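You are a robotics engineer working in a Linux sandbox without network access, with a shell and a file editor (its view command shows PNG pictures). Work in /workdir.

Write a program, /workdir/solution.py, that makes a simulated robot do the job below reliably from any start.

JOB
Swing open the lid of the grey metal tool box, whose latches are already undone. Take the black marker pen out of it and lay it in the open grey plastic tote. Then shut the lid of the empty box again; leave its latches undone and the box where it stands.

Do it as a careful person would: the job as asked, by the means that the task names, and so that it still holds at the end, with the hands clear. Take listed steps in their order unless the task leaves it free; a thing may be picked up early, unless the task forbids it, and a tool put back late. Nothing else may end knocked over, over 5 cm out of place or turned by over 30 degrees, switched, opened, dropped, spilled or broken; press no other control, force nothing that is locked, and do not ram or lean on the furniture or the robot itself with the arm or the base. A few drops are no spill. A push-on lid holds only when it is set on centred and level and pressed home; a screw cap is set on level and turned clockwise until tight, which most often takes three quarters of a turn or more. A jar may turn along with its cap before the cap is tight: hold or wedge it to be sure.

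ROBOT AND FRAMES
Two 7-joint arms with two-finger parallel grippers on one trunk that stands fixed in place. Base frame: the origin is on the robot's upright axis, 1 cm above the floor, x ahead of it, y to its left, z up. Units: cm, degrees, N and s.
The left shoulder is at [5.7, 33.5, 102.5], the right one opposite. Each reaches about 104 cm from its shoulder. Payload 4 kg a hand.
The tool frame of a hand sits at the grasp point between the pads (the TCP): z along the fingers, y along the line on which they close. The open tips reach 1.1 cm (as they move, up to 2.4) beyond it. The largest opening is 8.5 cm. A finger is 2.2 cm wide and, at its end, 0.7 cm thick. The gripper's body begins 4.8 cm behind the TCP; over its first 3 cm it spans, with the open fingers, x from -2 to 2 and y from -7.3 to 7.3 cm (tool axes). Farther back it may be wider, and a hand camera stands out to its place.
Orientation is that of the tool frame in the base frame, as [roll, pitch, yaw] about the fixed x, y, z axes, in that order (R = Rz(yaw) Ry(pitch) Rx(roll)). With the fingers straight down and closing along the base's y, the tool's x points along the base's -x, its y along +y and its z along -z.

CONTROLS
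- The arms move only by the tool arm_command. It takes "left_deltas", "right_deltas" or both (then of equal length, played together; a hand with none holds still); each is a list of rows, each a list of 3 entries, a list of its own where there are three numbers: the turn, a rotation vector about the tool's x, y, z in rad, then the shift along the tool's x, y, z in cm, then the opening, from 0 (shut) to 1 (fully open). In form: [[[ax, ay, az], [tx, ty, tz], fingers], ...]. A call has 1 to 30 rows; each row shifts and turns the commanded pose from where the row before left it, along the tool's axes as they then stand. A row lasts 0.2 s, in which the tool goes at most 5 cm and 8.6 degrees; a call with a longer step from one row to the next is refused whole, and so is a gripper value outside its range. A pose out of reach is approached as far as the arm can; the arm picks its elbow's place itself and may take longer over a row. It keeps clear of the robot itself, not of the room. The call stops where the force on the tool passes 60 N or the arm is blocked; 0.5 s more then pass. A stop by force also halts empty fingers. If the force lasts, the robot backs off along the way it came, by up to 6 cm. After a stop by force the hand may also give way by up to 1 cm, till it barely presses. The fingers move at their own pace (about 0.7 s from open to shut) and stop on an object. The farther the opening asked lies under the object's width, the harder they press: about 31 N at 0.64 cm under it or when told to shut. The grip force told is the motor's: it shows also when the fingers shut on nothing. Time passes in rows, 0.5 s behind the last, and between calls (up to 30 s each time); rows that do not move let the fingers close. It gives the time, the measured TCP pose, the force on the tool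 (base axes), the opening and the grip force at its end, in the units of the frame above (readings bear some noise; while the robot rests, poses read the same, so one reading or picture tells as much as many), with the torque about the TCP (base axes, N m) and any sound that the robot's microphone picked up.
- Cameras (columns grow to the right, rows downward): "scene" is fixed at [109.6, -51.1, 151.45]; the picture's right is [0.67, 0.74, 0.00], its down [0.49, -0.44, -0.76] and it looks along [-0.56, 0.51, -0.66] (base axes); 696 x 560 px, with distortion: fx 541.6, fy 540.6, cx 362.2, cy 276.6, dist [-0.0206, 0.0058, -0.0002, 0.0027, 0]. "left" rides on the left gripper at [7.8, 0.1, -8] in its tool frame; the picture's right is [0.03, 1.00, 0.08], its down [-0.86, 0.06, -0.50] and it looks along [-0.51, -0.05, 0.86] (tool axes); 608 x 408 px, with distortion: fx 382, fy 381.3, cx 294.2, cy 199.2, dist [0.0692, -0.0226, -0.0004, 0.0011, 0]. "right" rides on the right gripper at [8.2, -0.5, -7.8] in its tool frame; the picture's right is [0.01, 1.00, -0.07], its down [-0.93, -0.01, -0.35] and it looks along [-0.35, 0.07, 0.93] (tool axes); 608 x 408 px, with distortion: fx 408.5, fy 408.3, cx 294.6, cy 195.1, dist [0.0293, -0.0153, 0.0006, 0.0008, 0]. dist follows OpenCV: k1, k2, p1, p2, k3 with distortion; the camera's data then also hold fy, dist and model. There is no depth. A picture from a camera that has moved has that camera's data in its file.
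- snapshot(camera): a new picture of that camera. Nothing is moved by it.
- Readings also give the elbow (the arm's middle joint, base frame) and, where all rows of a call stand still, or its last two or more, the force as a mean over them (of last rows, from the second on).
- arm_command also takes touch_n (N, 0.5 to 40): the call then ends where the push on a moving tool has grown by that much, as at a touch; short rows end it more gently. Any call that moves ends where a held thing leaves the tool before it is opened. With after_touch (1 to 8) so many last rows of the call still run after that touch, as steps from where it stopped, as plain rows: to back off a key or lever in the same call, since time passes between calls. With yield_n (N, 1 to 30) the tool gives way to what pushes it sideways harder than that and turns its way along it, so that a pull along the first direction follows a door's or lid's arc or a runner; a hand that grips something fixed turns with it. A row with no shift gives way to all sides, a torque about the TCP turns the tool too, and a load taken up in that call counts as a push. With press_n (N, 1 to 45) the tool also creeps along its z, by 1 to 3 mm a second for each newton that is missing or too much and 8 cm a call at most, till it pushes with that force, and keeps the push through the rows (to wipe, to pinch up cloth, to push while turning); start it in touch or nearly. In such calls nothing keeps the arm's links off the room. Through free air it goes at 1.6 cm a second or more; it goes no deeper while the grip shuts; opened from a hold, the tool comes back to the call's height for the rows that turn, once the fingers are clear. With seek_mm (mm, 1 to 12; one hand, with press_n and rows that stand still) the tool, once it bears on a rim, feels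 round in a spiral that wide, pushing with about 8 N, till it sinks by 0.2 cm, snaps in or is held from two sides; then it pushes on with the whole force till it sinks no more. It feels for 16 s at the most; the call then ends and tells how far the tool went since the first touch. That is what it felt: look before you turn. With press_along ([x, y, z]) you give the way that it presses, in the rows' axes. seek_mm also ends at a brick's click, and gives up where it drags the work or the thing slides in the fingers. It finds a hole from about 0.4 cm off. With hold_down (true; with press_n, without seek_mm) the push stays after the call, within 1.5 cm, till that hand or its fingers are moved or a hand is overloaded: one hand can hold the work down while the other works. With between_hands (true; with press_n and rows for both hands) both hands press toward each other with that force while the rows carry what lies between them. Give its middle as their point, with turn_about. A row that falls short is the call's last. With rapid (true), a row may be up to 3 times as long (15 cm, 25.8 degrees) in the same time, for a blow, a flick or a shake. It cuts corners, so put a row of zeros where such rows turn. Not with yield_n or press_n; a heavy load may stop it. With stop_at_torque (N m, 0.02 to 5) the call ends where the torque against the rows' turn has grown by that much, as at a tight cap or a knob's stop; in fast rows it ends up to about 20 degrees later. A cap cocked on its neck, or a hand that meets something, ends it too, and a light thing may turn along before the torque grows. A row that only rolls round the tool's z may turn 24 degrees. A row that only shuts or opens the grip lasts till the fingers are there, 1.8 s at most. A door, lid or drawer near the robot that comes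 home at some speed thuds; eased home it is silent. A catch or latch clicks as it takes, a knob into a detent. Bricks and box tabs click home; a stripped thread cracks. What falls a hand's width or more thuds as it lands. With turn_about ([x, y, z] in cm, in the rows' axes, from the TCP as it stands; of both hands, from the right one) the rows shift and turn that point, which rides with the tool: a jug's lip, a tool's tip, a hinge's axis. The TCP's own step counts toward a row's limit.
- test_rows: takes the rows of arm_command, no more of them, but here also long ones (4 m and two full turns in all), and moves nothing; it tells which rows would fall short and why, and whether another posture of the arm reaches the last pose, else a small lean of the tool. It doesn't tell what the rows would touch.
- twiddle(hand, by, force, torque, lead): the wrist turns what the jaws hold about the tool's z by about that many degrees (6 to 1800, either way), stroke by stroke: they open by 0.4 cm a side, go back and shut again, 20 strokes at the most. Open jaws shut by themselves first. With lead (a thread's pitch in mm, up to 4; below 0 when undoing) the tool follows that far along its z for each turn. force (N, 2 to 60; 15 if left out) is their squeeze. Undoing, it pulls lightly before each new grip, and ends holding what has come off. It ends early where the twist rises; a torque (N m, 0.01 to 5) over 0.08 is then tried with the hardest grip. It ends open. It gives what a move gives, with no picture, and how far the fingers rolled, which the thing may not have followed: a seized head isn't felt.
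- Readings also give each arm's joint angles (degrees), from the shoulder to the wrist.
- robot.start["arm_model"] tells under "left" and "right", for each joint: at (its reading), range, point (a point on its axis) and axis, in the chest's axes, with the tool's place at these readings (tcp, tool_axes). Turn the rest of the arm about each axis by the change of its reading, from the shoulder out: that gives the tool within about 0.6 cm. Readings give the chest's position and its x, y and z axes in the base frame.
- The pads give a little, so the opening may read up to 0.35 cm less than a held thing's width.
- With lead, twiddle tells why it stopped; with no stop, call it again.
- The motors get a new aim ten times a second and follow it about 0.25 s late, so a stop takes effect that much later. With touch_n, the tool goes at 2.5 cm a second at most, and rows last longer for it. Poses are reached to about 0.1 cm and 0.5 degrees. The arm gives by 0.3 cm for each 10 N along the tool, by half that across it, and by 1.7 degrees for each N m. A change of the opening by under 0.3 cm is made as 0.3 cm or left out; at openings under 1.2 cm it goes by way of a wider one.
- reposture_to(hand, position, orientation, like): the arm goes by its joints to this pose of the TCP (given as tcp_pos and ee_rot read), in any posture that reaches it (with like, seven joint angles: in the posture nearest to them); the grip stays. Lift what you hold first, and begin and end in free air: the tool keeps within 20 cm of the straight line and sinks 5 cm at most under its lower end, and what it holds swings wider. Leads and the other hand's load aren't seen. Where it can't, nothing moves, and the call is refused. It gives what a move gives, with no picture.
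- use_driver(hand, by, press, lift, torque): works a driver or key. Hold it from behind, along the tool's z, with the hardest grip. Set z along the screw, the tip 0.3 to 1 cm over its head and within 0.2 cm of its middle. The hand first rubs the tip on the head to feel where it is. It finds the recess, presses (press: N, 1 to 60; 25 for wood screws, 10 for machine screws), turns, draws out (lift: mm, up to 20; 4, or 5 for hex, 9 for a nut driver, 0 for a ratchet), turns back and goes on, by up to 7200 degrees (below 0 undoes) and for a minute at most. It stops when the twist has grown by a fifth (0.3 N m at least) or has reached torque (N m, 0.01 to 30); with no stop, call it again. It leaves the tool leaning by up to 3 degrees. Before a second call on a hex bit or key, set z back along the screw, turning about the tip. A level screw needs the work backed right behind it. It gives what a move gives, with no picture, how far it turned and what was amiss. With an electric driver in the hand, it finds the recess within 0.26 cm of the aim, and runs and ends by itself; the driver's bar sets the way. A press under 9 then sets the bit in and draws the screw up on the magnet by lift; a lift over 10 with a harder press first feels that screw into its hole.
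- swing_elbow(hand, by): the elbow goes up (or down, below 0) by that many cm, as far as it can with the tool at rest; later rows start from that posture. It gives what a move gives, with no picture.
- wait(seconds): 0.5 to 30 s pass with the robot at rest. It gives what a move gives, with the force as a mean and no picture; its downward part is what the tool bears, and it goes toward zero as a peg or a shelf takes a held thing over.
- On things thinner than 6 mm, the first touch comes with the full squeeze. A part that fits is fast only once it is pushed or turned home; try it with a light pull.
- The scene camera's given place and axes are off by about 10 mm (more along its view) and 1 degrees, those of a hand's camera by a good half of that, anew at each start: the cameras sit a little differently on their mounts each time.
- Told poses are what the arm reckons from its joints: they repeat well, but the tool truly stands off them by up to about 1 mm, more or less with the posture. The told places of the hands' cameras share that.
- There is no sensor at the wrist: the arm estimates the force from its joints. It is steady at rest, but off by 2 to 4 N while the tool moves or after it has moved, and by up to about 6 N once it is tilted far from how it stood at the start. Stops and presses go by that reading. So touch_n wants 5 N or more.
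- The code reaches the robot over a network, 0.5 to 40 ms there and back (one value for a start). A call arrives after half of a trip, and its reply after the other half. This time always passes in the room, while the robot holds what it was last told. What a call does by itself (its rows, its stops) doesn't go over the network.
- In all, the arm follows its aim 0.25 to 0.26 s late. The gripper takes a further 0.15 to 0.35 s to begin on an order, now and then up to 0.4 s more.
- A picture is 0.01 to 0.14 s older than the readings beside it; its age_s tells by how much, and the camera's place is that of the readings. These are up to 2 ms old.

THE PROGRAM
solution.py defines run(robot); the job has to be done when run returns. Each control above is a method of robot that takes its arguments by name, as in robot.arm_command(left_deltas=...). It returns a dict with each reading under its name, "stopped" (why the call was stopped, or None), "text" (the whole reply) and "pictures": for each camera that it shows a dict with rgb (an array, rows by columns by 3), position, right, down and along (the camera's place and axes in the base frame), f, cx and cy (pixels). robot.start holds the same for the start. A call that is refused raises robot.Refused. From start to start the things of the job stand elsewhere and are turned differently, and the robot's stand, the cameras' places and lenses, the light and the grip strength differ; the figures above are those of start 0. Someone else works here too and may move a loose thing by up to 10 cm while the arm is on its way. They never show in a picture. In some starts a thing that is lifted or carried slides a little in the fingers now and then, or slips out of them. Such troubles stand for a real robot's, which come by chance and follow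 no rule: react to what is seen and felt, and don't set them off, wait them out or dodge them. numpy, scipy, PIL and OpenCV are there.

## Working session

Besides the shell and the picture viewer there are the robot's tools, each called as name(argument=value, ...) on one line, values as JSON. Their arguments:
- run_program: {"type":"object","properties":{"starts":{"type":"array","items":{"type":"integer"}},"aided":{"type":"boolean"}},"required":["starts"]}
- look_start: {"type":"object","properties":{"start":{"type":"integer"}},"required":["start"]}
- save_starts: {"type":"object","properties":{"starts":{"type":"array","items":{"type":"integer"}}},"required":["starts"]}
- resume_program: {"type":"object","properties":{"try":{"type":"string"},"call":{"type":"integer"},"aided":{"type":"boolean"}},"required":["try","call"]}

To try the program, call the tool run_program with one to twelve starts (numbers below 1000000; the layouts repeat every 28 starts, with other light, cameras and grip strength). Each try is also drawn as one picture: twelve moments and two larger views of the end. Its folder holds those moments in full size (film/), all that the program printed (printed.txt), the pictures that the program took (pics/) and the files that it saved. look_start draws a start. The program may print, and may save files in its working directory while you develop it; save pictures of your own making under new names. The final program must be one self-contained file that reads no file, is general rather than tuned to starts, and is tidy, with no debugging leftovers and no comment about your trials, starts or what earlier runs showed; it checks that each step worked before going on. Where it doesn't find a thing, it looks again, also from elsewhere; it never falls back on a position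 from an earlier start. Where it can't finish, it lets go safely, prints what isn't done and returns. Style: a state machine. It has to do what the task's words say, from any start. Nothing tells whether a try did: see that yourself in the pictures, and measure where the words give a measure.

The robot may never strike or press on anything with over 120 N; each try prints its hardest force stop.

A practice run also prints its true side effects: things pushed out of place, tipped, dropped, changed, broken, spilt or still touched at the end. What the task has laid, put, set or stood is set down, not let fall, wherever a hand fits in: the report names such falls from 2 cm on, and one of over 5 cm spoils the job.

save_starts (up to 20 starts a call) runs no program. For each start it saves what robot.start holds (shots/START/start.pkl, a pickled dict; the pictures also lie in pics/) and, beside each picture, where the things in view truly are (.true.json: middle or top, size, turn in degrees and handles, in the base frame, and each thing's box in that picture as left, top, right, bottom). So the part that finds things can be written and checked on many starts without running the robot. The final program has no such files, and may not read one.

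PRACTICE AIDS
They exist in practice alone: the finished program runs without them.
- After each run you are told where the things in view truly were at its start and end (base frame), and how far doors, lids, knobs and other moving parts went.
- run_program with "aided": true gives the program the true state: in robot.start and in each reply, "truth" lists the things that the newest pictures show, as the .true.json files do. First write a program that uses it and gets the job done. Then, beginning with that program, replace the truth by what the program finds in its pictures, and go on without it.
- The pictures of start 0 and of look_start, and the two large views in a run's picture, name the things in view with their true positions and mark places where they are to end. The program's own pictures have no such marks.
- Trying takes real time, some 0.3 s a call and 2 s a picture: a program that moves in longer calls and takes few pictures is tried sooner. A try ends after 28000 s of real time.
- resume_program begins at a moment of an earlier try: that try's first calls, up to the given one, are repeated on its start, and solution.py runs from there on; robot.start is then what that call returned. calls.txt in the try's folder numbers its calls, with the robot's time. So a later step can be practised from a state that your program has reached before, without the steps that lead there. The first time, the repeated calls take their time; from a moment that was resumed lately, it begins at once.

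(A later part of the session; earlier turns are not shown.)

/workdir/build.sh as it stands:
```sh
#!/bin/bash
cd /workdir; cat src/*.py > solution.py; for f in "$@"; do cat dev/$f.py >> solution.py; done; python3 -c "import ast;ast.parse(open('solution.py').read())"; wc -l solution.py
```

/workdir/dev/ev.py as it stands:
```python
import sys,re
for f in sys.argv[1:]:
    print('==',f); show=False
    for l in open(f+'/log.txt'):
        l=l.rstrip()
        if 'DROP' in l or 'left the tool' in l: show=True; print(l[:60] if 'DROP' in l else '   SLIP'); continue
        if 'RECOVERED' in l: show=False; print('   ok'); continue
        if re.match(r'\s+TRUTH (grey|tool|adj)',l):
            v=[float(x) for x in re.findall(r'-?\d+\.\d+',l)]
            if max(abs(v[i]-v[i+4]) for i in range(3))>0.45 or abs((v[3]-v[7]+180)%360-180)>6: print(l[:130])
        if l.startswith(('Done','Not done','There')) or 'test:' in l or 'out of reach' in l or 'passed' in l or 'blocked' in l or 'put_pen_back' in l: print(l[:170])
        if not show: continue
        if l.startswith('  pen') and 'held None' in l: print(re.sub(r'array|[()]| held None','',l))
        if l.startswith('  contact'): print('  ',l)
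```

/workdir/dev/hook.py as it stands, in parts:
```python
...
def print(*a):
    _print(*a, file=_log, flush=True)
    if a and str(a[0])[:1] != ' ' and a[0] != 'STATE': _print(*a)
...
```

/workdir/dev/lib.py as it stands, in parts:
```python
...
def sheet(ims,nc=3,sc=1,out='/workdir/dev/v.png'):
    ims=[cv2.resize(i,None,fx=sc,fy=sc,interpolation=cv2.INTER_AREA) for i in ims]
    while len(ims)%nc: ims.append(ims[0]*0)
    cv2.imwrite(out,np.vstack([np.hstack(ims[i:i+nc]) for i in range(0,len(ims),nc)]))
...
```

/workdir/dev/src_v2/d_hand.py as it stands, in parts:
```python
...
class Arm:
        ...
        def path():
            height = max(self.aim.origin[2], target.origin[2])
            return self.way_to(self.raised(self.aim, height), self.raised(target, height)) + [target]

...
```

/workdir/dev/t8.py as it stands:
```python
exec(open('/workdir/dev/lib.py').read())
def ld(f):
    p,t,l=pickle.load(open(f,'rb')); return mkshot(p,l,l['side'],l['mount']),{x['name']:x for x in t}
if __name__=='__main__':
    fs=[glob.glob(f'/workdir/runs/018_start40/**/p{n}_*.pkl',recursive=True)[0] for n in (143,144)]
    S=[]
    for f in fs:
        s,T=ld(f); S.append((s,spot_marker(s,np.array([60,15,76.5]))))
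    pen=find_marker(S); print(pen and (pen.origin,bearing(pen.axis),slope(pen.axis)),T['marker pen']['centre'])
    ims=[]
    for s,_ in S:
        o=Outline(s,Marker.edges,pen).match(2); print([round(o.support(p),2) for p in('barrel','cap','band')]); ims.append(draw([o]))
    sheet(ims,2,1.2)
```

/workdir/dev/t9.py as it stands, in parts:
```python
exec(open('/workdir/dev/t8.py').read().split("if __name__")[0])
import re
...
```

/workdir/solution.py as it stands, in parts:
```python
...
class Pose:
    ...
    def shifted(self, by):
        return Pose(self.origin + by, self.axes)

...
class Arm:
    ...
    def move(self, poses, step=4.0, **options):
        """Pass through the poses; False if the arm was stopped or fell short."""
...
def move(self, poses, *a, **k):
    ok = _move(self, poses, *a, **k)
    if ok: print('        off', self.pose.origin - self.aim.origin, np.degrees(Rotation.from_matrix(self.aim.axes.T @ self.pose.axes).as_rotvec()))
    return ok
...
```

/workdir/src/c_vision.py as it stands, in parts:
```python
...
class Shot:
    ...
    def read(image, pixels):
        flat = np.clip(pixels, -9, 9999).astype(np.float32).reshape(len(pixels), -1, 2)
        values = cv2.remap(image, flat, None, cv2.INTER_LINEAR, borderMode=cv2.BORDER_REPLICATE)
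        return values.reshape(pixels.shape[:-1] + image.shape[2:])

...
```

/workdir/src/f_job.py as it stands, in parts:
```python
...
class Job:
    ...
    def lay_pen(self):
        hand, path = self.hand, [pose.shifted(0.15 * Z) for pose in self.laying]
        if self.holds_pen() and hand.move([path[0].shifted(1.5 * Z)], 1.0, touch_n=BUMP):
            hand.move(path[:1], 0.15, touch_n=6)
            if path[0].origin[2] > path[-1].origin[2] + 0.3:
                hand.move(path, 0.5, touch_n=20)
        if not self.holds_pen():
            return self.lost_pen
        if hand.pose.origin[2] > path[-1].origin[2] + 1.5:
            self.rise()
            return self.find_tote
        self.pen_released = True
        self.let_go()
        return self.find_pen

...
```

run_program(starts=[27,29,30,31,33,34,35,37,38,39,46,52], aided=true)

```text
start 27: the program ran to its end; ended at 211 s after 134 calls; force stops 0; side effects: none; picture: runs/020_start27/film.png
truly, at the start (base frame, cm): tool box lid middle [59.5, 25.9, 91.5], turned to -0.0 degrees (shut 0.0, open 105.0); grey tote middle [59.4, -19.9, 83.2], turned -92.0 degrees; right tool box latch middle [48.8, 14.3, 85.9], turned to 80.0 degrees (shut 0.0, open 80.0); left tool box latch middle [50.9, 35.0, 85.9], turned to 80.0 degrees (shut 0.0, open 80.0)
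truly, at the end (base frame, cm): tool box lid middle [59.6, 25.8, 91.5], turned to -0.0 degrees (shut 0.0, open 105.0); marker pen middle [57.8, -15.8, 78.3], turned -77.0 degrees; grey tote middle [59.4, -19.9, 83.2], turned -92.0 degrees; left tool box latch middle [51.0, 35.0, 85.9], turned to 80.0 degrees (shut 0.0, open 80.0); right tool box latch middle [48.8, 14.3, 85.9], turned to 80.0 degrees (shut 0.0, open 80.0); tool box middle [59.8, 25.8, 82.8], turned 174.0 degrees; untrimmed left sole middle [57.1, -62.8, 86.8], turned -86.0 degrees; bench scale tare button middle [78.7, 27.6, 78.9], slid to -0.0 (shut 0.0, open 0.2)
truly, parts that move: tool box lid turns from 0 (shut) to 105 (open) degrees: -0 at the start, -0 to 105 on the way, -0 at the end; right tool box latch turns from 0 (shut) to 80 (open) degrees: 80 at the start, 80 to 80 on the way, 80 at the end; left tool box latch turns from 0 (shut) to 80 (open) degrees: 80 at the start, 80 to 80 on the way, 80 at the end; bench scale tare button slides from 0 (shut) to 2 (open) mm: -0 at the start, -0 to -0 on the way, -0 at the end; motor switch turns from 8 (shut) to -8 (open) degrees: 8 at the start, 8 to 8 on the way, 8 at the end; lamp switch turns from 8 (shut) to -8 (open) degrees: -8 at the start, -8 to -8 on the way, -8 at the end; reset key slides from 0 (shut) to 3 (open) mm: -0 at the start, -0 to -0 on the way, -0 at the end
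The pen has slipped out of the fingers.
Done: the pen is in the tote, the lid is shut.

start 29: the program ran to its end; ended at 178 s after 109 calls; force stops 0; side effects: none; picture: runs/020_start29/film.png
truly, at the start (base frame, cm): tool box lid middle [63.3, 21.6, 92.1], turned to -0.0 degrees (shut 0.0, open 105.0); grey tote middle [63.0, -22.5, 82.0], turned -92.0 degrees; right tool box latch middle [52.1, 7.7, 85.8], turned to 80.0 degrees (shut 0.0, open 80.0); adjustable spanner middle [72.4, -27.9, 86.0], turned -155.0 degrees
truly, at the end (base frame, cm): tool box lid middle [63.1, 21.5, 92.1], turned to -0.0 degrees (shut 0.0, open 105.0); marker pen middle [61.4, -18.6, 77.2], turned -47.0 degrees; grey tote middle [63.0, -22.5, 82.0], turned -92.0 degrees; left tool box latch middle [52.7, 31.0, 85.8], turned to 80.0 degrees (shut 0.0, open 80.0); right tool box latch middle [52.0, 7.5, 85.8], turned to 80.0 degrees (shut 0.0, open 80.0); tool box middle [63.4, 21.5, 82.3], turned 178.0 degrees
truly, parts that move: tool box lid turns from 0 (shut) to 105 (open) degrees: -0 at the start, -0 to 105 on the way, -0 at the end; right tool box latch turns from 0 (shut) to 80 (open) degrees: 80 at the start, 80 to 80 on the way, 80 at the end; left tool box latch turns from 0 (shut) to 80 (open) degrees: 80 at the start, 80 to 80 on the way, 80 at the end; bench scale tare button slides from 0 (shut) to 2 (open) mm: -0 at the start, -0 to -0 on the way, -0 at the end; motor switch turns from 8 (shut) to -8 (open) degrees: 8 at the start, 8 to 8 on the way, 8 at the end; lamp switch turns from 8 (shut) to -8 (open) degrees: -8 at the start, -8 to -8 on the way, -8 at the end
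Done: the pen is in the tote, the lid is shut.

start 30: the program ran to its end; ended at 182 s after 113 calls; force stops 0; side effects: none; picture: runs/020_start30/film.png
truly, at the start (base frame, cm): tool box lid middle [60.3, 22.9, 92.9], turned to -0.0 degrees (shut 0.0, open 105.0); grey tote middle [58.4, -21.1, 83.0], turned -94.0 degrees; right tool box latch middle [48.7, 9.6, 86.7], turned to 80.0 degrees (shut 0.0, open 80.0); left tool box latch middle [50.3, 32.8, 86.7], turned to 80.0 degrees (shut 0.0, open 80.0)
truly, at the end (base frame, cm): tool box lid middle [60.6, 22.9, 92.9], turned to -0.0 degrees (shut 0.0, open 105.0); marker pen middle [57.2, -17.1, 78.1], turned -64.0 degrees; grey tote middle [58.4, -21.1, 83.0], turned -94.0 degrees; left tool box latch middle [50.7, 32.8, 86.7], turned to 80.0 degrees (shut 0.0, open 80.0); right tool box latch middle [49.1, 9.6, 86.7], turned to 80.0 degrees (shut 0.0, open 80.0); tool box middle [60.9, 22.9, 83.2], turned 176.0 degrees; untrimmed left sole middle [54.9, -64.0, 86.6], turned -88.0 degrees
truly, parts that move: tool box lid turns from 0 (shut) to 105 (open) degrees: -0 at the start, -0 to 105 on the way, -0 at the end; right tool box latch turns from 0 (shut) to 80 (open) degrees: 80 at the start, 80 to 80 on the way, 80 at the end; left tool box latch turns from 0 (shut) to 80 (open) degrees: 80 at the start, 80 to 80 on the way, 80 at the end; bench scale tare button slides from 0 (shut) to 2 (open) mm: -0 at the start, -0 to -0 on the way, -0 at the end; motor switch turns from 8 (shut) to -8 (open) degrees: 8 at the start, 8 to 8 on the way, 8 at the end; lamp switch turns from 8 (shut) to -8 (open) degrees: -8 at the start, -8 to -8 on the way, -8 at the end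; reset key slides from 0 (shut) to 3 (open) mm: -0 at the start, -0 to -0 on the way, -0 at the end
Done: the pen is in the tote, the lid is shut.

start 31: the program ran to its end; ended at 173 s after 109 calls; force stops 0; side effects: none; picture: runs/020_start31/film.png
truly, at the start (base frame, cm): tool box lid middle [56.0, 29.7, 90.7], turned to -0.0 degrees (shut 0.0, open 105.0); grey tote middle [60.5, -12.7, 81.7], turned -86.0 degrees; left tool box latch middle [45.2, 37.3, 84.8], turned to 80.0 degrees (shut 0.0, open 80.0); right tool box latch middle [47.4, 15.5, 84.8], turned to 80.0 degrees (shut 0.0, open 80.0); adjustable spanner middle [69.8, -16.9, 85.9], turned -147.0 degrees; tool box middle [56.2, 29.7, 81.5], turned -174.0 degrees
truly, at the end (base frame, cm): tool box lid middle [56.0, 29.8, 90.7], turned to -0.0 degrees (shut 0.0, open 105.0); marker pen middle [58.6, -8.6, 76.8], turned -86.0 degrees; grey tote middle [60.5, -12.7, 81.6], turned -86.0 degrees; left tool box latch middle [45.3, 37.5, 84.8], turned to 80.0 degrees (shut 0.0, open 80.0); right tool box latch middle [47.3, 15.6, 84.8], turned to 80.0 degrees (shut 0.0, open 80.0); tool box middle [56.3, 29.8, 81.5], turned -175.0 degrees
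truly, parts that move: tool box lid turns from 0 (shut) to 105 (open) degrees: -0 at the start, -0 to 105 on the way, -0 at the end; left tool box latch turns from 0 (shut) to 80 (open) degrees: 80 at the start, 80 to 80 on the way, 80 at the end; right tool box latch turns from 0 (shut) to 80 (open) degrees: 80 at the start, 80 to 80 on the way, 80 at the end; bench scale tare button slides from 0 (shut) to 2 (open) mm: -0 at the start, -0 to -0 on the way, -0 at the end; motor switch turns from 8 (shut) to -8 (open) degrees: 8 at the start, 8 to 8 on the way, 8 at the end; lamp switch turns from 8 (shut) to -8 (open) degrees: -8 at the start, -8 to -8 on the way, -8 at the end; reset key slides from 0 (shut) to 3 (open) mm: -0 at the start, -0 to -0 on the way, -0 at the end
Done: the pen is in the tote, the lid is shut.

start 33: the program ran to its end; ended at 189 s after 113 calls; force stops 0; side effects: none; picture: runs/020_start33/film.png
truly, at the start (base frame, cm): tool box lid middle [60.8, 21.1, 90.3], turned to -0.0 degrees (shut 0.0, open 105.0); grey tote middle [61.5, -21.9, 81.7], turned -91.0 degrees; right tool box latch middle [50.6, 8.9, 84.6], turned to 80.0 degrees (shut 0.0, open 80.0); left tool box latch middle [51.7, 29.9, 84.6], turned to 80.0 degrees (shut 0.0, open 80.0)
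truly, at the end (base frame, cm): tool box lid middle [61.3, 21.1, 90.3], turned to -0.0 degrees (shut 0.0, open 105.0); marker pen middle [61.6, -20.2, 76.9], turned -76.0 degrees; grey tote middle [61.5, -21.9, 81.7], turned -91.0 degrees; left tool box latch middle [52.2, 29.9, 84.6], turned to 80.0 degrees (shut 0.0, open 80.0); right tool box latch middle [51.0, 9.0, 84.6], turned to 80.0 degrees (shut 0.0, open 80.0); tool box middle [61.5, 21.1, 81.5], turned 177.0 degrees; bench scale tare button middle [79.0, 19.2, 77.5], slid to -0.0 (shut 0.0, open 0.2)
truly, parts that move: tool box lid turns from 0 (shut) to 105 (open) degrees: -0 at the start, -0 to 105 on the way, -0 at the end; right tool box latch turns from 0 (shut) to 80 (open) degrees: 80 at the start, 80 to 80 on the way, 80 at the end; left tool box latch turns from 0 (shut) to 80 (open) degrees: 80 at the start, 80 to 80 on the way, 80 at the end; bench scale tare button slides from 0 (shut) to 2 (open) mm: -0 at the start, -0 to -0 on the way, -0 at the end; motor switch turns from 8 (shut) to -8 (open) degrees: 8 at the start, 8 to 8 on the way, 8 at the end; lamp switch turns from 8 (shut) to -8 (open) degrees: -8 at the start, -8 to -8 on the way, -8 at the end; reset key slides from 0 (shut) to 3 (open) mm: -0 at the start, -0 to -0 on the way, -0 at the end
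Done: the pen is in the tote, the lid is shut.

start 34: the program ran to its end; ended at 174 s after 109 calls; force stops 0; side effects: none; picture: runs/020_start34/film.png
truly, at the start (base frame, cm): tool box lid middle [55.7, 30.3, 92.6], turned to -0.0 degrees (shut 0.0, open 105.0); grey tote middle [61.2, -13.4, 82.4], turned -84.0 degrees; right tool box latch middle [46.5, 15.1, 86.3], turned to 80.0 degrees (shut 0.0, open 80.0); left tool box latch middle [44.1, 38.4, 86.3], turned to 80.0 degrees (shut 0.0, open 80.0)
truly, at the end (base frame, cm): tool box lid middle [56.2, 30.4, 92.6], turned to -0.0 degrees (shut 0.0, open 105.0); marker pen middle [59.9, -13.7, 77.6], turned -39.0 degrees; grey tote middle [61.2, -13.4, 82.4], turned -84.0 degrees; left tool box latch middle [44.7, 38.6, 86.3], turned to 80.0 degrees (shut 0.0, open 80.0); right tool box latch middle [47.0, 15.3, 86.3], turned to 80.0 degrees (shut 0.0, open 80.0); tool box middle [56.5, 30.5, 82.8], turned -174.0 degrees
truly, parts that move: tool box lid turns from 0 (shut) to 105 (open) degrees: -0 at the start, -0 to 105 on the way, -0 at the end; right tool box latch turns from 0 (shut) to 80 (open) degrees: 80 at the start, 80 to 80 on the way, 80 at the end; left tool box latch turns from 0 (shut) to 80 (open) degrees: 80 at the start, 80 to 80 on the way, 80 at the end; bench scale tare button slides from 0 (shut) to 2 (open) mm: -0 at the start, -0 to -0 on the way, -0 at the end; motor switch turns from 8 (shut) to -8 (open) degrees: 8 at the start, 8 to 8 on the way, 8 at the end; lamp switch turns from 8 (shut) to -8 (open) degrees: -8 at the start, -8 to -8 on the way, -8 at the end; reset key slides from 0 (shut) to 3 (open) mm: -0 at the start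, -0 to -0 on the way, -0 at the end
Done: the pen is in the tote, the lid is shut.

start 35: the program ran to its end; ended at 173 s after 109 calls; force stops 0; side effects: none; picture: runs/020_start35/film.png
truly, at the start (base frame, cm): tool box lid middle [64.5, 14.5, 92.6], turned to -0.0 degrees (shut 0.0, open 105.0); grey tote middle [60.8, -29.1, 83.0], turned -96.0 degrees; right tool box latch middle [53.4, 1.2, 86.5], turned to 80.0 degrees (shut 0.0, open 80.0); left tool box latch middle [54.6, 24.0, 86.5], turned to 80.0 degrees (shut 0.0, open 80.0)
truly, at the end (base frame, cm): tool box lid middle [64.6, 14.4, 92.6], turned to -0.0 degrees (shut 0.0, open 105.0); marker pen middle [61.2, -27.1, 78.2], turned -66.0 degrees; grey tote middle [60.8, -29.1, 83.0], turned -96.0 degrees; left tool box latch middle [54.7, 24.0, 86.5], turned to 80.0 degrees (shut 0.0, open 80.0); right tool box latch middle [53.5, 1.2, 86.5], turned to 80.0 degrees (shut 0.0, open 80.0); tool box middle [64.8, 14.4, 83.1], turned 177.0 degrees
truly, parts that move: tool box lid turns from 0 (shut) to 105 (open) degrees: -0 at the start, -0 to 105 on the way, -0 at the end; right tool box latch turns from 0 (shut) to 80 (open) degrees: 80 at the start, 80 to 80 on the way, 80 at the end; left tool box latch turns from 0 (shut) to 80 (open) degrees: 80 at the start, 80 to 80 on the way, 80 at the end; bench scale tare button slides from 0 (shut) to 2 (open) mm: -0 at the start, -0 to -0 on the way, -0 at the end; motor switch turns from 8 (shut) to -8 (open) degrees: 8 at the start, 8 to 8 on the way, 8 at the end; lamp switch turns from 8 (shut) to -8 (open) degrees: -8 at the start, -8 to -8 on the way, -8 at the end; reset key slides from 0 (shut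) to 3 (open) mm: -0 at the start, -0 to -0 on the way, -0 at the end
Done: the pen is in the tote, the lid is shut.

start 37: the program ran to its end; ended at 184 s after 113 calls; force stops 0; side effects: none; picture: runs/020_start37/film.png
truly, at the start (base frame, cm): tool box lid middle [66.0, 15.7, 92.3], turned to -0.0 degrees (shut 0.0, open 105.0); grey tote middle [60.7, -25.0, 83.0], turned -98.0 degrees; left tool box latch middle [57.4, 25.9, 86.4], turned to 80.0 degrees (shut 0.0, open 80.0); right tool box latch middle [53.9, 4.0, 86.4], turned to 80.0 degrees (shut 0.0, open 80.0)
truly, at the end (base frame, cm): tool box lid middle [66.1, 15.7, 92.3], turned to -0.0 degrees (shut 0.0, open 105.0); marker pen middle [60.2, -19.0, 78.2], turned -53.0 degrees; grey tote middle [60.7, -25.0, 83.0], turned -98.0 degrees; left tool box latch middle [57.5, 26.0, 86.4], turned to 80.0 degrees (shut 0.0, open 80.0); right tool box latch middle [53.9, 4.0, 86.4], turned to 80.0 degrees (shut 0.0, open 80.0); tool box middle [66.3, 15.7, 83.1], turned 171.0 degrees
truly, parts that move: tool box lid turns from 0 (shut) to 105 (open) degrees: -0 at the start, -0 to 105 on the way, -0 at the end; left tool box latch turns from 0 (shut) to 80 (open) degrees: 80 at the start, 80 to 80 on the way, 80 at the end; right tool box latch turns from 0 (shut) to 80 (open) degrees: 80 at the start, 80 to 80 on the way, 80 at the end; bench scale tare button slides from 0 (shut) to 2 (open) mm: -0 at the start, -0 to -0 on the way, -0 at the end; motor switch turns from 8 (shut) to -8 (open) degrees: 8 at the start, 8 to 8 on the way, 8 at the end
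Done: the pen is in the tote, the lid is shut.

start 38: the program ran to its end; ended at 249 s after 146 calls; force stops 0; side effects: none; picture: runs/020_start38/film.png
truly, at the start (base frame, cm): tool box lid middle [56.4, 29.3, 92.1], turned to -0.0 degrees (shut 0.0, open 105.0); grey tote middle [62.6, -14.3, 82.0], turned -83.0 degrees; left tool box latch middle [44.8, 37.3, 85.8], turned to 80.0 degrees (shut 0.0, open 80.0); right tool box latch middle [47.5, 14.0, 85.8], turned to 80.0 degrees (shut 0.0, open 80.0); tool box middle [56.7, 29.3, 82.4], turned -173.0 degrees
truly, at the end (base frame, cm): tool box lid middle [56.5, 29.3, 92.1], turned to -0.0 degrees (shut 0.0, open 105.0); marker pen middle [62.1, -10.6, 77.2], turned -54.0 degrees; grey tote middle [62.6, -14.3, 82.0], turned -83.0 degrees; left tool box latch middle [44.8, 37.3, 85.8], turned to 80.0 degrees (shut 0.0, open 80.0); right tool box latch middle [47.6, 14.0, 85.8], turned to 80.0 degrees (shut 0.0, open 80.0); tool box middle [56.7, 29.4, 82.4], turned -173.0 degrees
truly, parts that move: tool box lid turns from 0 (shut) to 105 (open) degrees: -0 at the start, -0 to 105 on the way, -0 at the end; left tool box latch turns from 0 (shut) to 80 (open) degrees: 80 at the start, 80 to 80 on the way, 80 at the end; right tool box latch turns from 0 (shut) to 80 (open) degrees: 80 at the start, 80 to 80 on the way, 80 at the end; motor switch turns from 8 (shut) to -8 (open) degrees: 8 at the start, 8 to 8 on the way, 8 at the end; lamp switch turns from 8 (shut) to -8 (open) degrees: -8 at the start, -8 to -8 on the way, -8 at the end; reset key slides from 0 (shut) to 3 (open) mm: -0 at the start, -0 to -0 on the way, -0 at the end
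Done: the pen is in the tote, the lid is shut.

start 39: the program ran to its end; ended at 171 s after 109 calls; force stops 0; side effects: none; picture: runs/020_start39/film.png
truly, at the start (base frame, cm): tool box lid middle [56.7, 25.5, 92.2], turned to -0.0 degrees (shut 0.0, open 105.0); grey tote middle [58.4, -20.7, 82.5], turned -90.0 degrees; left tool box latch middle [46.5, 34.2, 86.2], turned to 80.0 degrees (shut 0.0, open 80.0); right tool box latch middle [46.6, 11.9, 86.2], turned to 80.0 degrees (shut 0.0, open 80.0); adjustable spanner middle [68.0, -25.9, 86.7], turned -153.0 degrees; tool box middle [57.0, 25.5, 82.9], turned -180.0 degrees; black rubber string middle [71.0, -7.7, 76.8]
truly, at the end (base frame, cm): tool box lid middle [56.9, 25.6, 92.2], turned to -0.0 degrees (shut 0.0, open 105.0); marker pen middle [56.7, -16.6, 78.1], turned -76.0 degrees; grey tote middle [58.4, -20.7, 82.5], turned -90.0 degrees; left tool box latch middle [46.7, 34.4, 86.2], turned to 80.0 degrees (shut 0.0, open 80.0); right tool box latch middle [46.8, 12.0, 86.2], turned to 80.0 degrees (shut 0.0, open 80.0); tool box middle [57.1, 25.6, 82.9], turned -180.0 degrees
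truly, parts that move: tool box lid turns from 0 (shut) to 105 (open) degrees: -0 at the start, -0 to 105 on the way, -0 at the end; left tool box latch turns from 0 (shut) to 80 (open) degrees: 80 at the start, 80 to 80 on the way, 80 at the end; right tool box latch turns from 0 (shut) to 80 (open) degrees: 80 at the start, 80 to 80 on the way, 80 at the end; bench scale tare button slides from 0 (shut) to 2 (open) mm: -0 at the start, -0 to -0 on the way, -0 at the end; motor switch turns from 8 (shut) to -8 (open) degrees: 8 at the start, 8 to 8 on the way, 8 at the end; lamp switch turns from 8 (shut) to -8 (open) degrees: -8 at the start, -8 to -8 on the way, -8 at the end; reset key slides from 0 (shut) to 3 (open) mm: -0 at the start, -0 to -0 on the way, -0 at the end
Done: the pen is in the tote, the lid is shut.

start 46: the program ran to its end; ended at 210 s after 132 calls; force stops 0; side effects: none; picture: runs/020_start46/film.png
truly, at the start (base frame, cm): tool box lid middle [63.1, 23.3, 90.0], turned to -0.0 degrees (shut 0.0, open 105.0); grey tote middle [66.7, -18.3, 81.6], turned -86.0 degrees; right tool box latch middle [54.5, 10.4, 84.5], turned to 80.0 degrees (shut 0.0, open 80.0); left tool box latch middle [53.4, 30.8, 84.5], turned to 80.0 degrees (shut 0.0, open 80.0); adjustable spanner middle [75.9, -11.4, 78.1], turned -87.0 degrees
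truly, at the end (base frame, cm): tool box lid middle [63.0, 23.2, 90.0], turned to -0.0 degrees (shut 0.0, open 105.0); marker pen middle [66.7, -18.5, 77.1], turned -56.0 degrees; grey tote middle [66.7, -18.3, 81.6], turned -86.0 degrees; left tool box latch middle [53.3, 30.7, 84.5], turned to 80.0 degrees (shut 0.0, open 80.0); right tool box latch middle [54.4, 10.4, 84.5], turned to 80.0 degrees (shut 0.0, open 80.0); tool box middle [63.3, 23.2, 81.5], turned -177.0 degrees; bench scale tare button middle [81.5, 25.3, 77.7], slid to -0.0 (shut 0.0, open 0.2)
truly, parts that move: tool box lid turns from 0 (shut) to 105 (open) degrees: -0 at the start, -0 to 105 on the way, -0 at the end; right tool box latch turns from 0 (shut) to 80 (open) degrees: 80 at the start, 80 to 80 on the way, 80 at the end; left tool box latch turns from 0 (shut) to 80 (open) degrees: 80 at the start, 80 to 80 on the way, 80 at the end; bench scale tare button slides from 0 (shut) to 2 (open) mm: -0 at the start, -0 to -0 on the way, -0 at the end; motor switch turns from 8 (shut) to -8 (open) degrees: 8 at the start, 8 to 8 on the way, 8 at the end; lamp switch turns from 8 (shut) to -8 (open) degrees: -8 at the start, -8 to -8 on the way, -8 at the end; reset key slides from 0 (shut) to 3 (open) mm: -0 at the start, -0 to -0 on the way, -0 at the end
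The pen has slipped out of the fingers.
Done: the pen is in the tote, the lid is shut.

start 52: the program ran to its end; ended at 175 s after 109 calls; force stops 0; side effects: none; picture: runs/020_start52/film.png
truly, at the start (base frame, cm): tool box lid middle [62.3, 24.9, 92.3], turned to -0.0 degrees (shut 0.0, open 105.0); grey tote middle [67.6, -18.8, 81.5], turned -84.0 degrees; right tool box latch middle [52.9, 9.5, 85.9], turned to 80.0 degrees (shut 0.0, open 80.0); left tool box latch middle [50.6, 33.2, 85.9], turned to 80.0 degrees (shut 0.0, open 80.0)
truly, at the end (base frame, cm): tool box lid middle [62.2, 24.8, 92.3], turned to -0.0 degrees (shut 0.0, open 105.0); marker pen middle [65.4, -13.4, 77.0], turned -39.0 degrees; grey tote middle [67.6, -18.8, 81.5], turned -84.0 degrees; left tool box latch middle [50.5, 33.1, 85.9], turned to 80.0 degrees (shut 0.0, open 80.0); right tool box latch middle [52.8, 9.4, 85.9], turned to 80.0 degrees (shut 0.0, open 80.0); tool box middle [62.5, 24.8, 82.3], turned -174.0 degrees
truly, parts that move: tool box lid turns from 0 (shut) to 105 (open) degrees: -0 at the start, -0 to 105 on the way, -0 at the end; right tool box latch turns from 0 (shut) to 80 (open) degrees: 80 at the start, 80 to 80 on the way, 80 at the end; left tool box latch turns from 0 (shut) to 80 (open) degrees: 80 at the start, 80 to 80 on the way, 80 at the end; bench scale tare button slides from 0 (shut) to 2 (open) mm: -0 at the start, -0 to -0 on the way, -0 at the end; motor switch turns from 8 (shut) to -8 (open) degrees: 8 at the start, 8 to 8 on the way, 8 at the end; lamp switch turns from 8 (shut) to -8 (open) degrees: -8 at the start, -8 to -8 on the way, -8 at the end; reset key slides from 0 (shut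) to 3 (open) mm: -0 at the start, -0 to -0 on the way, -0 at the end
Done: the pen is in the tote, the lid is shut.
```

```bash
cd /workdir && for f in runs/020*/log.txt; do echo "$f: $(grep STATE $f | tr '\n' ' ' | sed 's/STATE //g; s/stand_aside find_box survey_box feel_lid open_lid check_box find_tote/../; s/find_pen check_box shut_lid check_box/../')"; done; python3 dev/ev.py runs/020_start* | grep -v '^==\|^Done' | cut -c1-150
```

```text
runs/020_start27/log.txt: .. find_pen reach_pen take_pen carry_pen lost_pen find_pen reach_pen take_pen carry_pen lay_pen .. 
runs/020_start29/log.txt: .. find_pen reach_pen take_pen carry_pen lay_pen .. 
runs/020_start30/log.txt: .. find_pen reach_pen take_pen carry_pen lay_pen .. 
runs/020_start31/log.txt: .. find_pen reach_pen take_pen carry_pen lay_pen .. 
runs/020_start33/log.txt: .. find_pen reach_pen take_pen carry_pen lay_pen .. 
runs/020_start34/log.txt: .. find_pen reach_pen take_pen carry_pen lay_pen .. 
runs/020_start35/log.txt: .. find_pen reach_pen take_pen carry_pen lay_pen .. 
runs/020_start37/log.txt: .. find_pen reach_pen take_pen carry_pen lay_pen .. 
runs/020_start38/log.txt: .. find_pen reach_pen find_pen reach_pen draw_pen find_pen reach_pen take_pen carry_pen lay_pen .. 
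runs/020_start39/log.txt: .. find_pen reach_pen take_pen carry_pen lay_pen .. 
runs/020_start46/log.txt: .. find_pen reach_pen take_pen carry_pen lost_pen find_pen reach_pen take_pen carry_pen lay_pen .. 
runs/020_start52/log.txt: .. find_pen reach_pen take_pen carry_pen lay_pen .. 
   SLIP
  pen [59.69, 20.93, 78.14], -97, 0 true [59.5, 21.0, 78.2] -97.0
     contact left 6.3 [-97, 10, 0] 4.4 along 0.0 (0, 0, 0) [0. 0. 5.] again False
  pen [ 58.02, -15.8 ,  78.09], -78, 0 true [57.8, -15.8, 78.3] -77.0
      TRUTH adjustable spanner [69.8, -16.9, 85.9] -147.0 -> [69.8, -16.8, 86.0] -122.0 [75.9, 96.1]
      TRUTH tool box [55.9, 30.3, 82.8] -174.0 -> [56.6, 30.5, 82.8] -174.0 [76.3, 89.4]
   SLIP
  pen [63.46, 23.28, 76.99], -88, 0 true [63.3, 23.2, 77.0] -87.0
     contact left 6.3 [-87, 22, 0] 4.4 along -0.0 (0, 0, 0) [0. 0. 5.] again False
  pen [ 66.88, -18.4 ,  76.95], -56, 0 true [66.7, -18.5, 77.1] -56.0
```

```bash
cd /workdir && grep -n 'TRUTH adj\|STATE\|  tote\|  spot' runs/020_start31/log.txt | cut -c1-220; echo; grep -H 'TRUTH adj' runs/0[12]*/log.txt | cut -c1-150 | awk -F: '{c[$1]++; if(c[$1]<=2) print}' | head -30
```

```text
1:STATE stand_aside
7:STATE find_box
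11:STATE survey_box
21:STATE feel_lid
32:STATE open_lid
49:STATE check_box
54:STATE find_tote
62:  tote [ 60.41 -12.85  87.38] 4.0 1.055 [(array([ 9.  , -5.8 ,  0.03]), array([ 1.4 ,  3.43, 10.5 ]))] watched [ 61.37 -11.69  87.38]
63:STATE find_pen
71:STATE reach_pen
82:STATE take_pen
91:STATE carry_pen
96:  spot [-1.41  4.07 -8.49] [-1.41  4.07 -8.49] -90
97:STATE lay_pen
103:      TRUTH adjustable spanner [69.8, -16.9, 85.9] -147.0 -> [69.8, -16.8, 86.0] -122.0 [75.9, 96.1]
108:STATE find_pen
116:STATE check_box
121:STATE shut_lid
137:STATE check_box

runs/011_start8/log.txt:      TRUTH adjustable spanner [75.2, -27.9, 86.7] -151.0 -> [75.2, -27.9, 86.6] -146.0 [76.9, 96.4]
runs/011_start8/log.txt:      TRUTH adjustable spanner [75.2, -27.9, 86.6] -146.0 -> [75.2, -27.9, 86.7] -150.0 [76.9, 96.4]
runs/012_start15/log.txt:      TRUTH adjustable spanner [71.0, -26.4, 86.8] -152.0 -> [71.0, -26.4, 86.8] -149.0 [76.7, 96.9]
runs/012_start15/log.txt:      TRUTH adjustable spanner [71.0, -26.4, 86.8] -149.0 -> [71.0, -26.5, 86.8] -152.0 [76.7, 96.9]
runs/015_start40/log.txt:      TRUTH adjustable spanner [49.4, -21.4, 85.6] 36.0 -> [49.6, -20.2, 85.6] 38.0 [75.7, 95.5]
runs/015_start40/log.txt:      TRUTH adjustable spanner [49.6, -20.2, 85.6] 37.0 -> [49.4, -15.5, 77.8] 94.0 [74.2, 81.3]
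runs/015_start41/log.txt:      TRUTH adjustable spanner [72.6, -28.2, 85.2] -135.0 -> [68.7, 2.0, 83.3] -93.0 [74.3, 92.3]
runs/015_start41/log.txt:      TRUTH adjustable spanner [68.7, 2.0, 83.3] -93.0 -> [68.8, 6.7, 77.4] -93.0 [73.9, 81.0]
runs/015_start42/log.txt:      TRUTH adjustable spanner [74.8, -18.3, 85.8] -122.0 -> [74.9, -18.3, 85.8] -124.0 [76.1, 95.5]
runs/015_start42/log.txt:      TRUTH adjustable spanner [74.9, -18.3, 85.8] -124.0 -> [74.8, -18.3, 85.9] -122.0 [76.1, 95.6]
runs/015_start43/log.txt:      TRUTH adjustable spanner [71.0, -26.4, 86.8] -152.0 -> [71.0, -26.4, 86.8] -150.0 [76.7, 96.9]
runs/015_start43/log.txt:      TRUTH adjustable spanner [71.0, -26.4, 86.8] -150.0 -> [71.0, -26.4, 86.8] -152.0 [76.7, 96.9]
runs/015_start47/log.txt:      TRUTH adjustable spanner [74.4, -23.5, 86.6] -137.0 -> [70.6, -1.2, 84.4] 85.0 [75.4, 93.4]
runs/015_start47/log.txt:      TRUTH adjustable spanner [70.6, -1.2, 84.4] 85.0 -> [70.8, -0.5, 84.2] 84.0 [75.4, 92.9]
runs/020_start31/log.txt:      TRUTH adjustable spanner [69.8, -16.9, 85.9] -147.0 -> [69.8, -16.8, 86.0] -122.0 [75.9, 96.1]
```

```bash
cd /workdir && sed -n 91,112p runs/020_start31/log.txt | grep -v ' off ' | cut -c1-170; ls runs/020_start31 runs/020_start31/film; cat > dev/t10.py <<'EOF'
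exec(open('/workdir/dev/t8.py').read().split("if __name__")[0])
ims=[]
for n in sys.argv[2:]:
    f=glob.glob(f'/workdir/runs/{sys.argv[1]}/**/p{int(n):02d}_*.pkl',recursive=True)[0]
    s,T=ld(f); im=np.ascontiguousarray(np.asarray(s.picture['rgb'],np.uint8)[...,::-1]); cv2.putText(im,f.split('/')[-1],(4,18),0,0.6,(0,255,255),2); ims.append(im); print(n,T.get('adjustable spanner'))
sheet(ims,2,1)
EOF
python3 dev/t10.py 020_start31 9 10 17 16
```

```text
STATE carry_pen
    arm l 119.4 [58.74, -8.62, 93.04] F [-1.1, -0.8, 0.7] w 1.66 q [34, 60, -20, 31, 18, 91, 42] 105.0 
      TRUTH marker pen [56.4, 29.6, 91.3] -85.0 -> [58.7, -8.6, 91.0] -86.0 [90.0, 92.1]
    shot 16 right
  spot [-1.41  4.07 -8.49] [-1.41  4.07 -8.49] -90
STATE lay_pen
    arm l 126.5 [58.72, -8.55, 80.02] F [-0.2, -1.5, 1.6] w 1.66 q [32, 65, -19, 45, 18, 73, 40] 105.0 
      TRUTH marker pen [58.7, -8.6, 91.1] -86.0 -> [58.6, -8.6, 78.0] -86.0 [77.0, 79.1]
    arm l 129.8 [58.74, -8.57, 78.82] F [-0.7, -1.2, 1.7] w 1.66 q [32, 66, -19, 46, 18, 70, 40] 105.0 stopped in row 11 (left hand): the force on the tool changed by as 
      TRUTH marker pen [58.6, -8.6, 78.0] -86.0 -> [58.6, -8.6, 76.8] -86.0 [75.9, 77.8]
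      TRUTH adjustable spanner [69.8, -16.9, 85.9] -147.0 -> [69.8, -16.8, 86.0] -122.0 [75.9, 96.1]
    arm l 131.1 [58.71, -8.51, 78.86] F [0.2, -1.5, 0.6] w 3.24 q [32, 66, -19, 46, 18, 71, 40] 105.0 
    arm l 133.0 [58.73, -8.67, 95.5] F [0.2, -0.9, 0.1] w 3.24 q [34, 60, -19, 26, 16, 96, 43] 105.0 
STATE find_pen
    arm l 137.2 [57.62, -3.71, 112.73] F [0.1, -2.4, 1.4] w 8.53 q [28, 29, -11, 58, 4, 71, -17] 105.0 
    shot 17 left
    arm l 141.0 [50.66, -13.55, 111.96] F [-0.4, -2.3, 2.3] w 8.53 q [48, 26, -6, 68, 19, 58, -38] 105.0 
runs/020_start31:
calls.txt
film
film.png
log.txt
p01_find_box_l.pkl
p02_survey_box_l.pkl
p03_survey_box_l.pkl
p04_survey_box_l.pkl
p05_survey_box_l.pkl
p06_open_lid_l.pkl
p07_check_box_l.pkl
p08_find_tote_l.pkl
p09_find_tote_l.pkl
p10_find_tote_r.pkl
p11_find_pen_l.pkl
p12_find_pen_l.pkl
p13_reach_pen_l.pkl
p14_reach_pen_l.pkl
p15_reach_pen_l.pkl
p16_carry_pen_r.pkl
p17_find_pen_l.pkl
p18_find_pen_l.pkl
p19_check_box_l.pkl
p20_shut_lid_l.pkl
p21_check_box_l.pkl
pics
printed.txt
solution.py

runs/020_start31/film:
00_0s.png
01_14s.png
02_28s.png
03_48s.png
04_63s.png
05_74s.png
06_85s.png
07_97s.png
08_112s.png
09_137s.png
10_155s.png
11_173s.png
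9 {'name': 'adjustable spanner', 'centre': [69.8, -16.9, 85.9], 'size': [20.1, 5.4, 1.5], 'yaw': -147.0, 'tilt': 91, 'foot_top_z': [75.8, 96.0], 'handles': [[69.7, -16.8, 89.5]]}
10 {'name': 'adjustable spanner', 'centre': [69.8, -16.9, 85.9], 'size': [20.1, 5.4, 1.5], 'yaw': -147.0, 'tilt': 91, 'foot_top_z': [75.8, 96.0], 'handles': [[69.7, -16.8, 89.5]]}
17 {'name': 'adjustable spanner', 'centre': [69.8, -16.8, 86.0], 'size': [20.1, 5.4, 1.5], 'yaw': -121.0, 'tilt': 91, 'foot_top_z': [75.9, 96.1], 'handles': [[69.6, -16.7, 89.6]]}
16 {'name': 'adjustable spanner', 'centre': [69.8, -16.9, 85.9], 'size': [20.1, 5.4, 1.5], 'yaw': -147.0, 'tilt': 91, 'foot_top_z': [75.8, 96.0], 'handles': [[69.7, -16.8, 89.5]]}
```

View /workdir/dev/v.png

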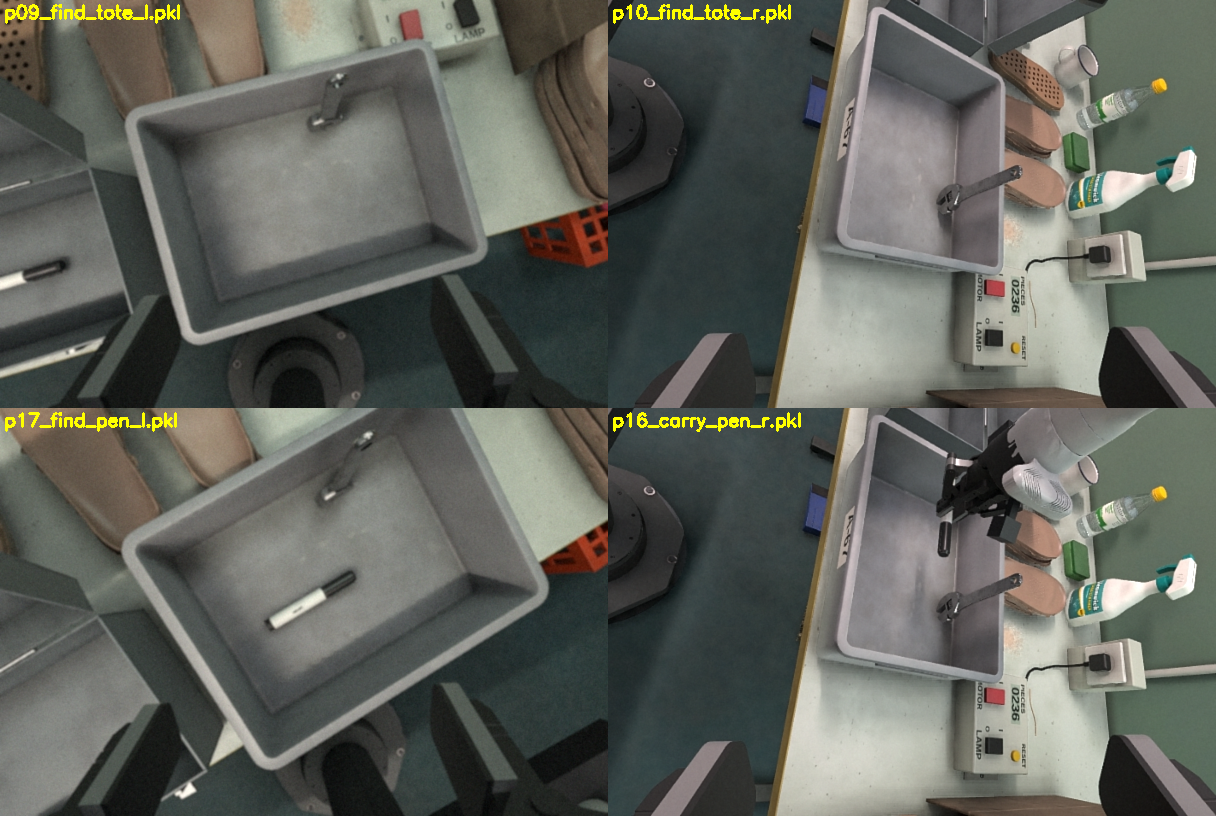

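```bash
cd /workdir && python3 - <<'EOF'
def sub(path, old, new):
    s=open(path).read(); assert s.count(old)==1,(path,old,s.count(old)); open(path,'w').write(s.replace(old,new))
sub('src/f_job.py','pose.shifted(0.15 * Z) for pose in self.laying','pose.shifted(0.3 * Z) for pose in self.laying')
sub('src/f_job.py','hand.move(path[:1], 0.15, touch_n=6)','hand.move(path[:1], 0.07, touch_n=5)')
EOF
./build.sh; python3 -m pyflakes solution.py; python3 - <<'EOF'
import ast,re,collections
s=open('/workdir/solution.py').read(); t=ast.parse(s)
names=set()
for n in ast.walk(t):
    if isinstance(n,(ast.FunctionDef,ast.ClassDef)): names.add(n.name)
    if isinstance(n,ast.Name) and isinstance(n.ctx,ast.Store): names.add(n.id)
    if isinstance(n,ast.Attribute) and isinstance(n.ctx,ast.Store): names.add(n.attr)
c=collections.Counter(re.findall(r'\w+',s))
print([n for n in names if c[n]<2])
EOF
sed -n '/^    # States/,$p' solution.py
```

```text
1421 solution.py
[]
    # States

    def stand_aside(self):
        """The right arm makes room and keeps its camera on the right half of the bench."""
        self.use(self.left, MAX_OPENING)
        self.hand.unwind()
        return self.find_box

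    def find_box(self):
        for x, y in BOX_LOOKOUTS:
            shot = self.look((x, y, BENCH_HEIGHT + 59), (x + 2, y, BENCH_HEIGHT), 0)
            near = Place(np.array([x + 13, y, BENCH_HEIGHT - Box.FOOT]))
            if self.sight_box(shot, near, 22, 36, np.arange(0.86, 1.15, 0.04), UNKNOWN):
                return self.survey_box
        return self.give_up

    def survey_box(self):
        """View the box from several sides and touch it, for its exact place and the camera's mount error."""
        model, outlines = Box.open_edges if self.lid_open else Box.shut_edges, []
        for eye, aside, heading in BOX_VIEWS:
            shot = self.look(self.box.world(eye), self.box.world((-14, aside, Box.TOP)), self.box.yaw + heading)
            place, outline = search(shot, model, self.box, 4, 3, self.box.scale * np.array([0.97, 1, 1.03]), UNKNOWN)
            if not is_box(outline):
                return self.find_box
            outlines.append(outline)
        pads = find_pads([outline.shot for outline in outlines])
        self.box, self.hand.mount, strain = calibrate(outlines, pads, self.box)
        if strain > 4:
            return self.find_box
        felt_top = None if self.lid_open else self.feel_lid()
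        close_up = self.sight_lip()
        if not close_up:
            return self.find_box
        self.box, self.hand.mount, strain = calibrate(outlines + [close_up], pads, self.box, felt_top)
        return self.next_step() if strain < 4 else self.find_box

    def check_box(self):
        box = self.box
        for aside in (0, 7, -7):
            shot = self.look(box.world((-12, aside, 42)), box.world((-10, aside, Box.FLOOR)), box.yaw)
            if self.sight_box_again(shot):
                return self.next_step()
        return self.find_box

    def next_step(self):
        if self.pen_laid or self.pen_given_up:
            return self.shut_lid if self.lid_open else None
        return self.find_tote if self.lid_open else self.open_lid

    def open_lid(self):
        self.swing_lid(0, Box.OPEN - 6, Box.OPEN - 1)
        return self.check_box

    def shut_lid(self):
        self.swing_lid(Box.OPEN, 6, -1.5)
        return self.check_box

    def find_tote(self):
        scales = [self.tote.scale] if self.tote else np.arange(0.88, 1.13, 0.03)
        freedom = SLIDING if self.tote else np.array([3, 3, 0.3, 5, 0.05])
        for x, y in TOTE_LOOKOUTS:
            near = self.tote or Place(np.array([x + 4, y - 4, self.bench_z + Tote.HEIGHT]))
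            shot = self.look((x, y, self.bench_z + 53), (x + 3, y - 5, self.bench_z), -15)
            tote, outline = search(shot, Tote.edges, near, 20, 36, scales, freedom)
            if not is_tote(outline):
                continue
            shot = self.look(tote.world((-2, 3, 38)), tote.world((-2, 0, -Tote.HEIGHT)), tote.yaw - 15)
            tote = refine([shot], Tote.edges, tote, freedom)
            if is_tote(Outline(shot, Tote.edges, tote).match(2)):
                self.tote = tote
                self.clutter = find_clutter(shot, tote, self.bench_z + Tote.FLOOR) + (self.clutter if self.held else [])
                self.watched_tote = self.watch_tote() if self.hand is self.left else None
                return self.carry_pen if self.held else self.find_pen
        return self.give_up

    def find_pen(self):
        """Look from one place after another until two views agree on the pen; also checks the laying."""
        sightings = []
        for eye, at, heading in self.pen_lookouts():
            shot = self.look(eye, at, heading)
            if not sightings and self.over_box(eye) and self.sight_box_again(shot) and not self.lid_open:
                return self.check_box
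            sightings.append((shot, spot_marker(shot, at + Marker.RADIUS * Z)))
            pen = find_marker(sightings)
            if pen and (self.pen or self.over_box(pen.origin) or len(sightings) > 4):
                pen = self.settled(shot, pen)
                moved = pen.apart(self.pen) if self.contact else np.inf
                self.pen_seen_again, self.failed_poses = moved < 0.8, self.failed_poses if moved < 0.35 else []
                self.pen, self.pen_last_at = pen, pen.origin
                self.pen_laid = self.pen_released and self.in_tote(pen)
                return self.check_box if self.pen_laid else self.reach_pen
        return self.give_up

    def reach_pen(self):
        """Bring the hand that suits best to the pen, and make sure on the way that it still lies there."""
        pen, obstacles, height, plans = self.pen, self.obstacles, self.carry_height, []
        floor_z, roomy_spot = self.floor_under(pen.origin), self.roomy_spot_near(pen.origin)
        for arm, liking in ((self.left, 1), (self.right, 0)):
            pitch = best_pitch(arm, self.tote, self.bench_z + Tote.FLOOR, obstacles, height)
            contacts = [contact for contact in (*pinches(pen, floor_z, pitch), *strokes(pen, roomy_spot))
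                        if not any(map(contact.pose.turned_like, self.failed_poses))]
            if contact := best_contact(arm, contacts, pen, floor_z, obstacles, height):
                plans.append((contact.merit + liking, arm, contact))
        if not plans:
            print("There is no room for the fingers where the pen lies.")
            return self.give_up
        _, hand, self.contact = max(plans, key=lambda plan: plan[0])
        self.use(hand, self.contact.opening)
        way_out = self.contact.way_out
        if not hand.travel(hand.raised(self.contact.pose.shifted(way_out), height + 8)):
            self.failed_poses.append(self.contact.pose)
            return self.find_pen
        for gap in (way_out, 1.5 * unit(way_out)):
            if not self.follow_pen():
                break
            bend = self.contact.pose.shifted(way_out)
            way_in = [bend.at_height(hand.aim.origin[2]), bend, self.contact.pose.shifted(gap)]
            if not hand.move(way_in, 1.0, touch_n=BUMP):
                self.failed_poses.append(self.contact.pose)
                break
        else:
            if not self.contact.opening:
                return self.draw_pen
            if self.follow_pen():
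                return self.take_pen
            hand.move([bend], 2.5)
        self.rise()
        return self.find_pen

    def draw_pen(self):
        """Draw the pen to where the fingers have more room: pressing lightly on it, or pushing it from behind."""
        hand, contact = self.hand, self.contact
        self.failed_poses.append(contact.pose)
        hand.move([contact.pose.shifted(0.8 * Z), contact.pose.shifted(-2.2 * Z)], 0.15, touch_n=6)
        touch = hand.aim
        if touch.origin[2] > contact.pose.origin[2] - Marker.RADIUS:
            hand.move([touch] * 5 + [touch.shifted(contact.stroke)], 0.3,
                      press_n=7, press_along=(-Z @ touch.axes).tolist())
            hand.aim = hand.pose
        else:
            hand.move(line(touch.shifted(0.25 * Z), contact.stroke), 0.5, touch_n=8)
        hand.move([hand.aim.at_height(contact.pose.origin[2] + 1.5), contact.pose.shifted(1.5 * unit(contact.way_out))])
        self.rise(contact.way_out)
        return self.find_pen

    def take_pen(self):
        hand, contact = self.hand, self.contact
        self.failed_poses.append(contact.pose)
        hand.move([contact.pose], 0.2, touch_n=8)
        hand.grip(0)
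        if not self.holds_pen():
            self.let_go(contact.opening, contact.way_out)
            return self.find_pen
        self.held, self.pen_released = self.pen.seen_from(hand.pose), False
        self.rise(contact.way_out)
        return self.carry_pen

    def carry_pen(self):
        """Carry the pen low over the rims, and turn it only once it is over the tote."""
        if not self.holds_pen():
            return self.lost_pen
        hand, height, obstacles = self.hand, self.carry_height, self.obstacles
        spheres = np.vstack([hand.spheres(2 * Marker.RADIUS), pen_spheres(self.held)])
        gates = [Pose(self.tote.world((x, Tote.HALF_Y - 5, 0)), hand.aim.axes).at_height(hand.aim.origin[2])
                 for x in (np.clip(self.tote.local(hand.aim.origin)[0], -6, 6), -6)]
        gates = [] if self.over_tote(hand.aim.origin) else gates
        ways = layings(hand, self.held, self.tote, self.bench_z + Tote.FLOOR, obstacles, height, heading_of(hand.aim))
        for (_, self.laying), gate in product(ways, gates + [hand.aim]):
            above = carried(self.laying[0], self.held, height)
            path = hand.way_to(hand.aim, gate)[1:-1] + hand.way_to(gate, hand.raised(above, gate.origin[2]))
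            path = [higher(pose, carried(pose, self.held, height)) for pose in path] + [above]
            at_ends = clearance(swept([hand.aim, above], spheres), obstacles)
            if clearance(swept(path, spheres), obstacles) > min(0.8, at_ends - 0.1) and hand.can_follow(path):
                break
        else:
            return self.put_pen_back
        arrived = hand.move(path)
        if not self.holds_pen():
            return self.lost_pen
        if hand is self.left and self.watched_tote:
            now = self.watch_tote()
            if not now or now.apart(self.watched_tote, 15) > 1.2:
                return self.find_tote
        return self.lay_pen if arrived else self.carry_pen

    def lay_pen(self):
        hand, path = self.hand, [pose.shifted(0.3 * Z) for pose in self.laying]
        if self.holds_pen() and hand.move([path[0].shifted(1.5 * Z)], 1.0, touch_n=BUMP):
            hand.move(path[:1], 0.07, touch_n=5)
            if path[0].origin[2] > path[-1].origin[2] + 0.3:
                hand.move(path, 0.5, touch_n=20)
        if not self.holds_pen():
            return self.lost_pen
        if hand.pose.origin[2] > path[-1].origin[2] + 1.5:
            self.rise()
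            return self.find_tote
        self.pen_released = True
        self.let_go()
        return self.find_pen

    def lost_pen(self):
        print("The pen has slipped out of the fingers.")
        self.contact = None
        self.let_go()
        return self.find_pen

    def put_pen_back(self):
        """Set the pen down where it was taken."""
        hand, contact = self.hand, self.contact
        bend = contact.pose.shifted(contact.way_out)
        if hand.travel(bend):
            hand.move([contact.pose], 0.3, touch_n=8)
        else:
            hand.move([hand.aim.at_height(contact.pose.origin[2])], 0.5, touch_n=8)
        self.let_go(contact.opening, contact.way_out)
        hand.unwind()
        return self.find_pen

    def give_up(self):
        """Set a held pen down and leave it. An emptied box is still shut."""
        if self.held:
            self.put_pen_back()
        if self.pen and not (self.pen_given_up or self.pen_laid or self.over_box(self.pen_last_at)):
            self.pen_given_up = True
            return self.check_box
        self.hand.grip(MAX_OPENING)
        self.hand.move([self.hand.raised(self.hand.aim, self.hand.home.origin[2])])
        return None


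def run(robot):
    Job(robot).run()
python3.13: No module named pyflakes
```

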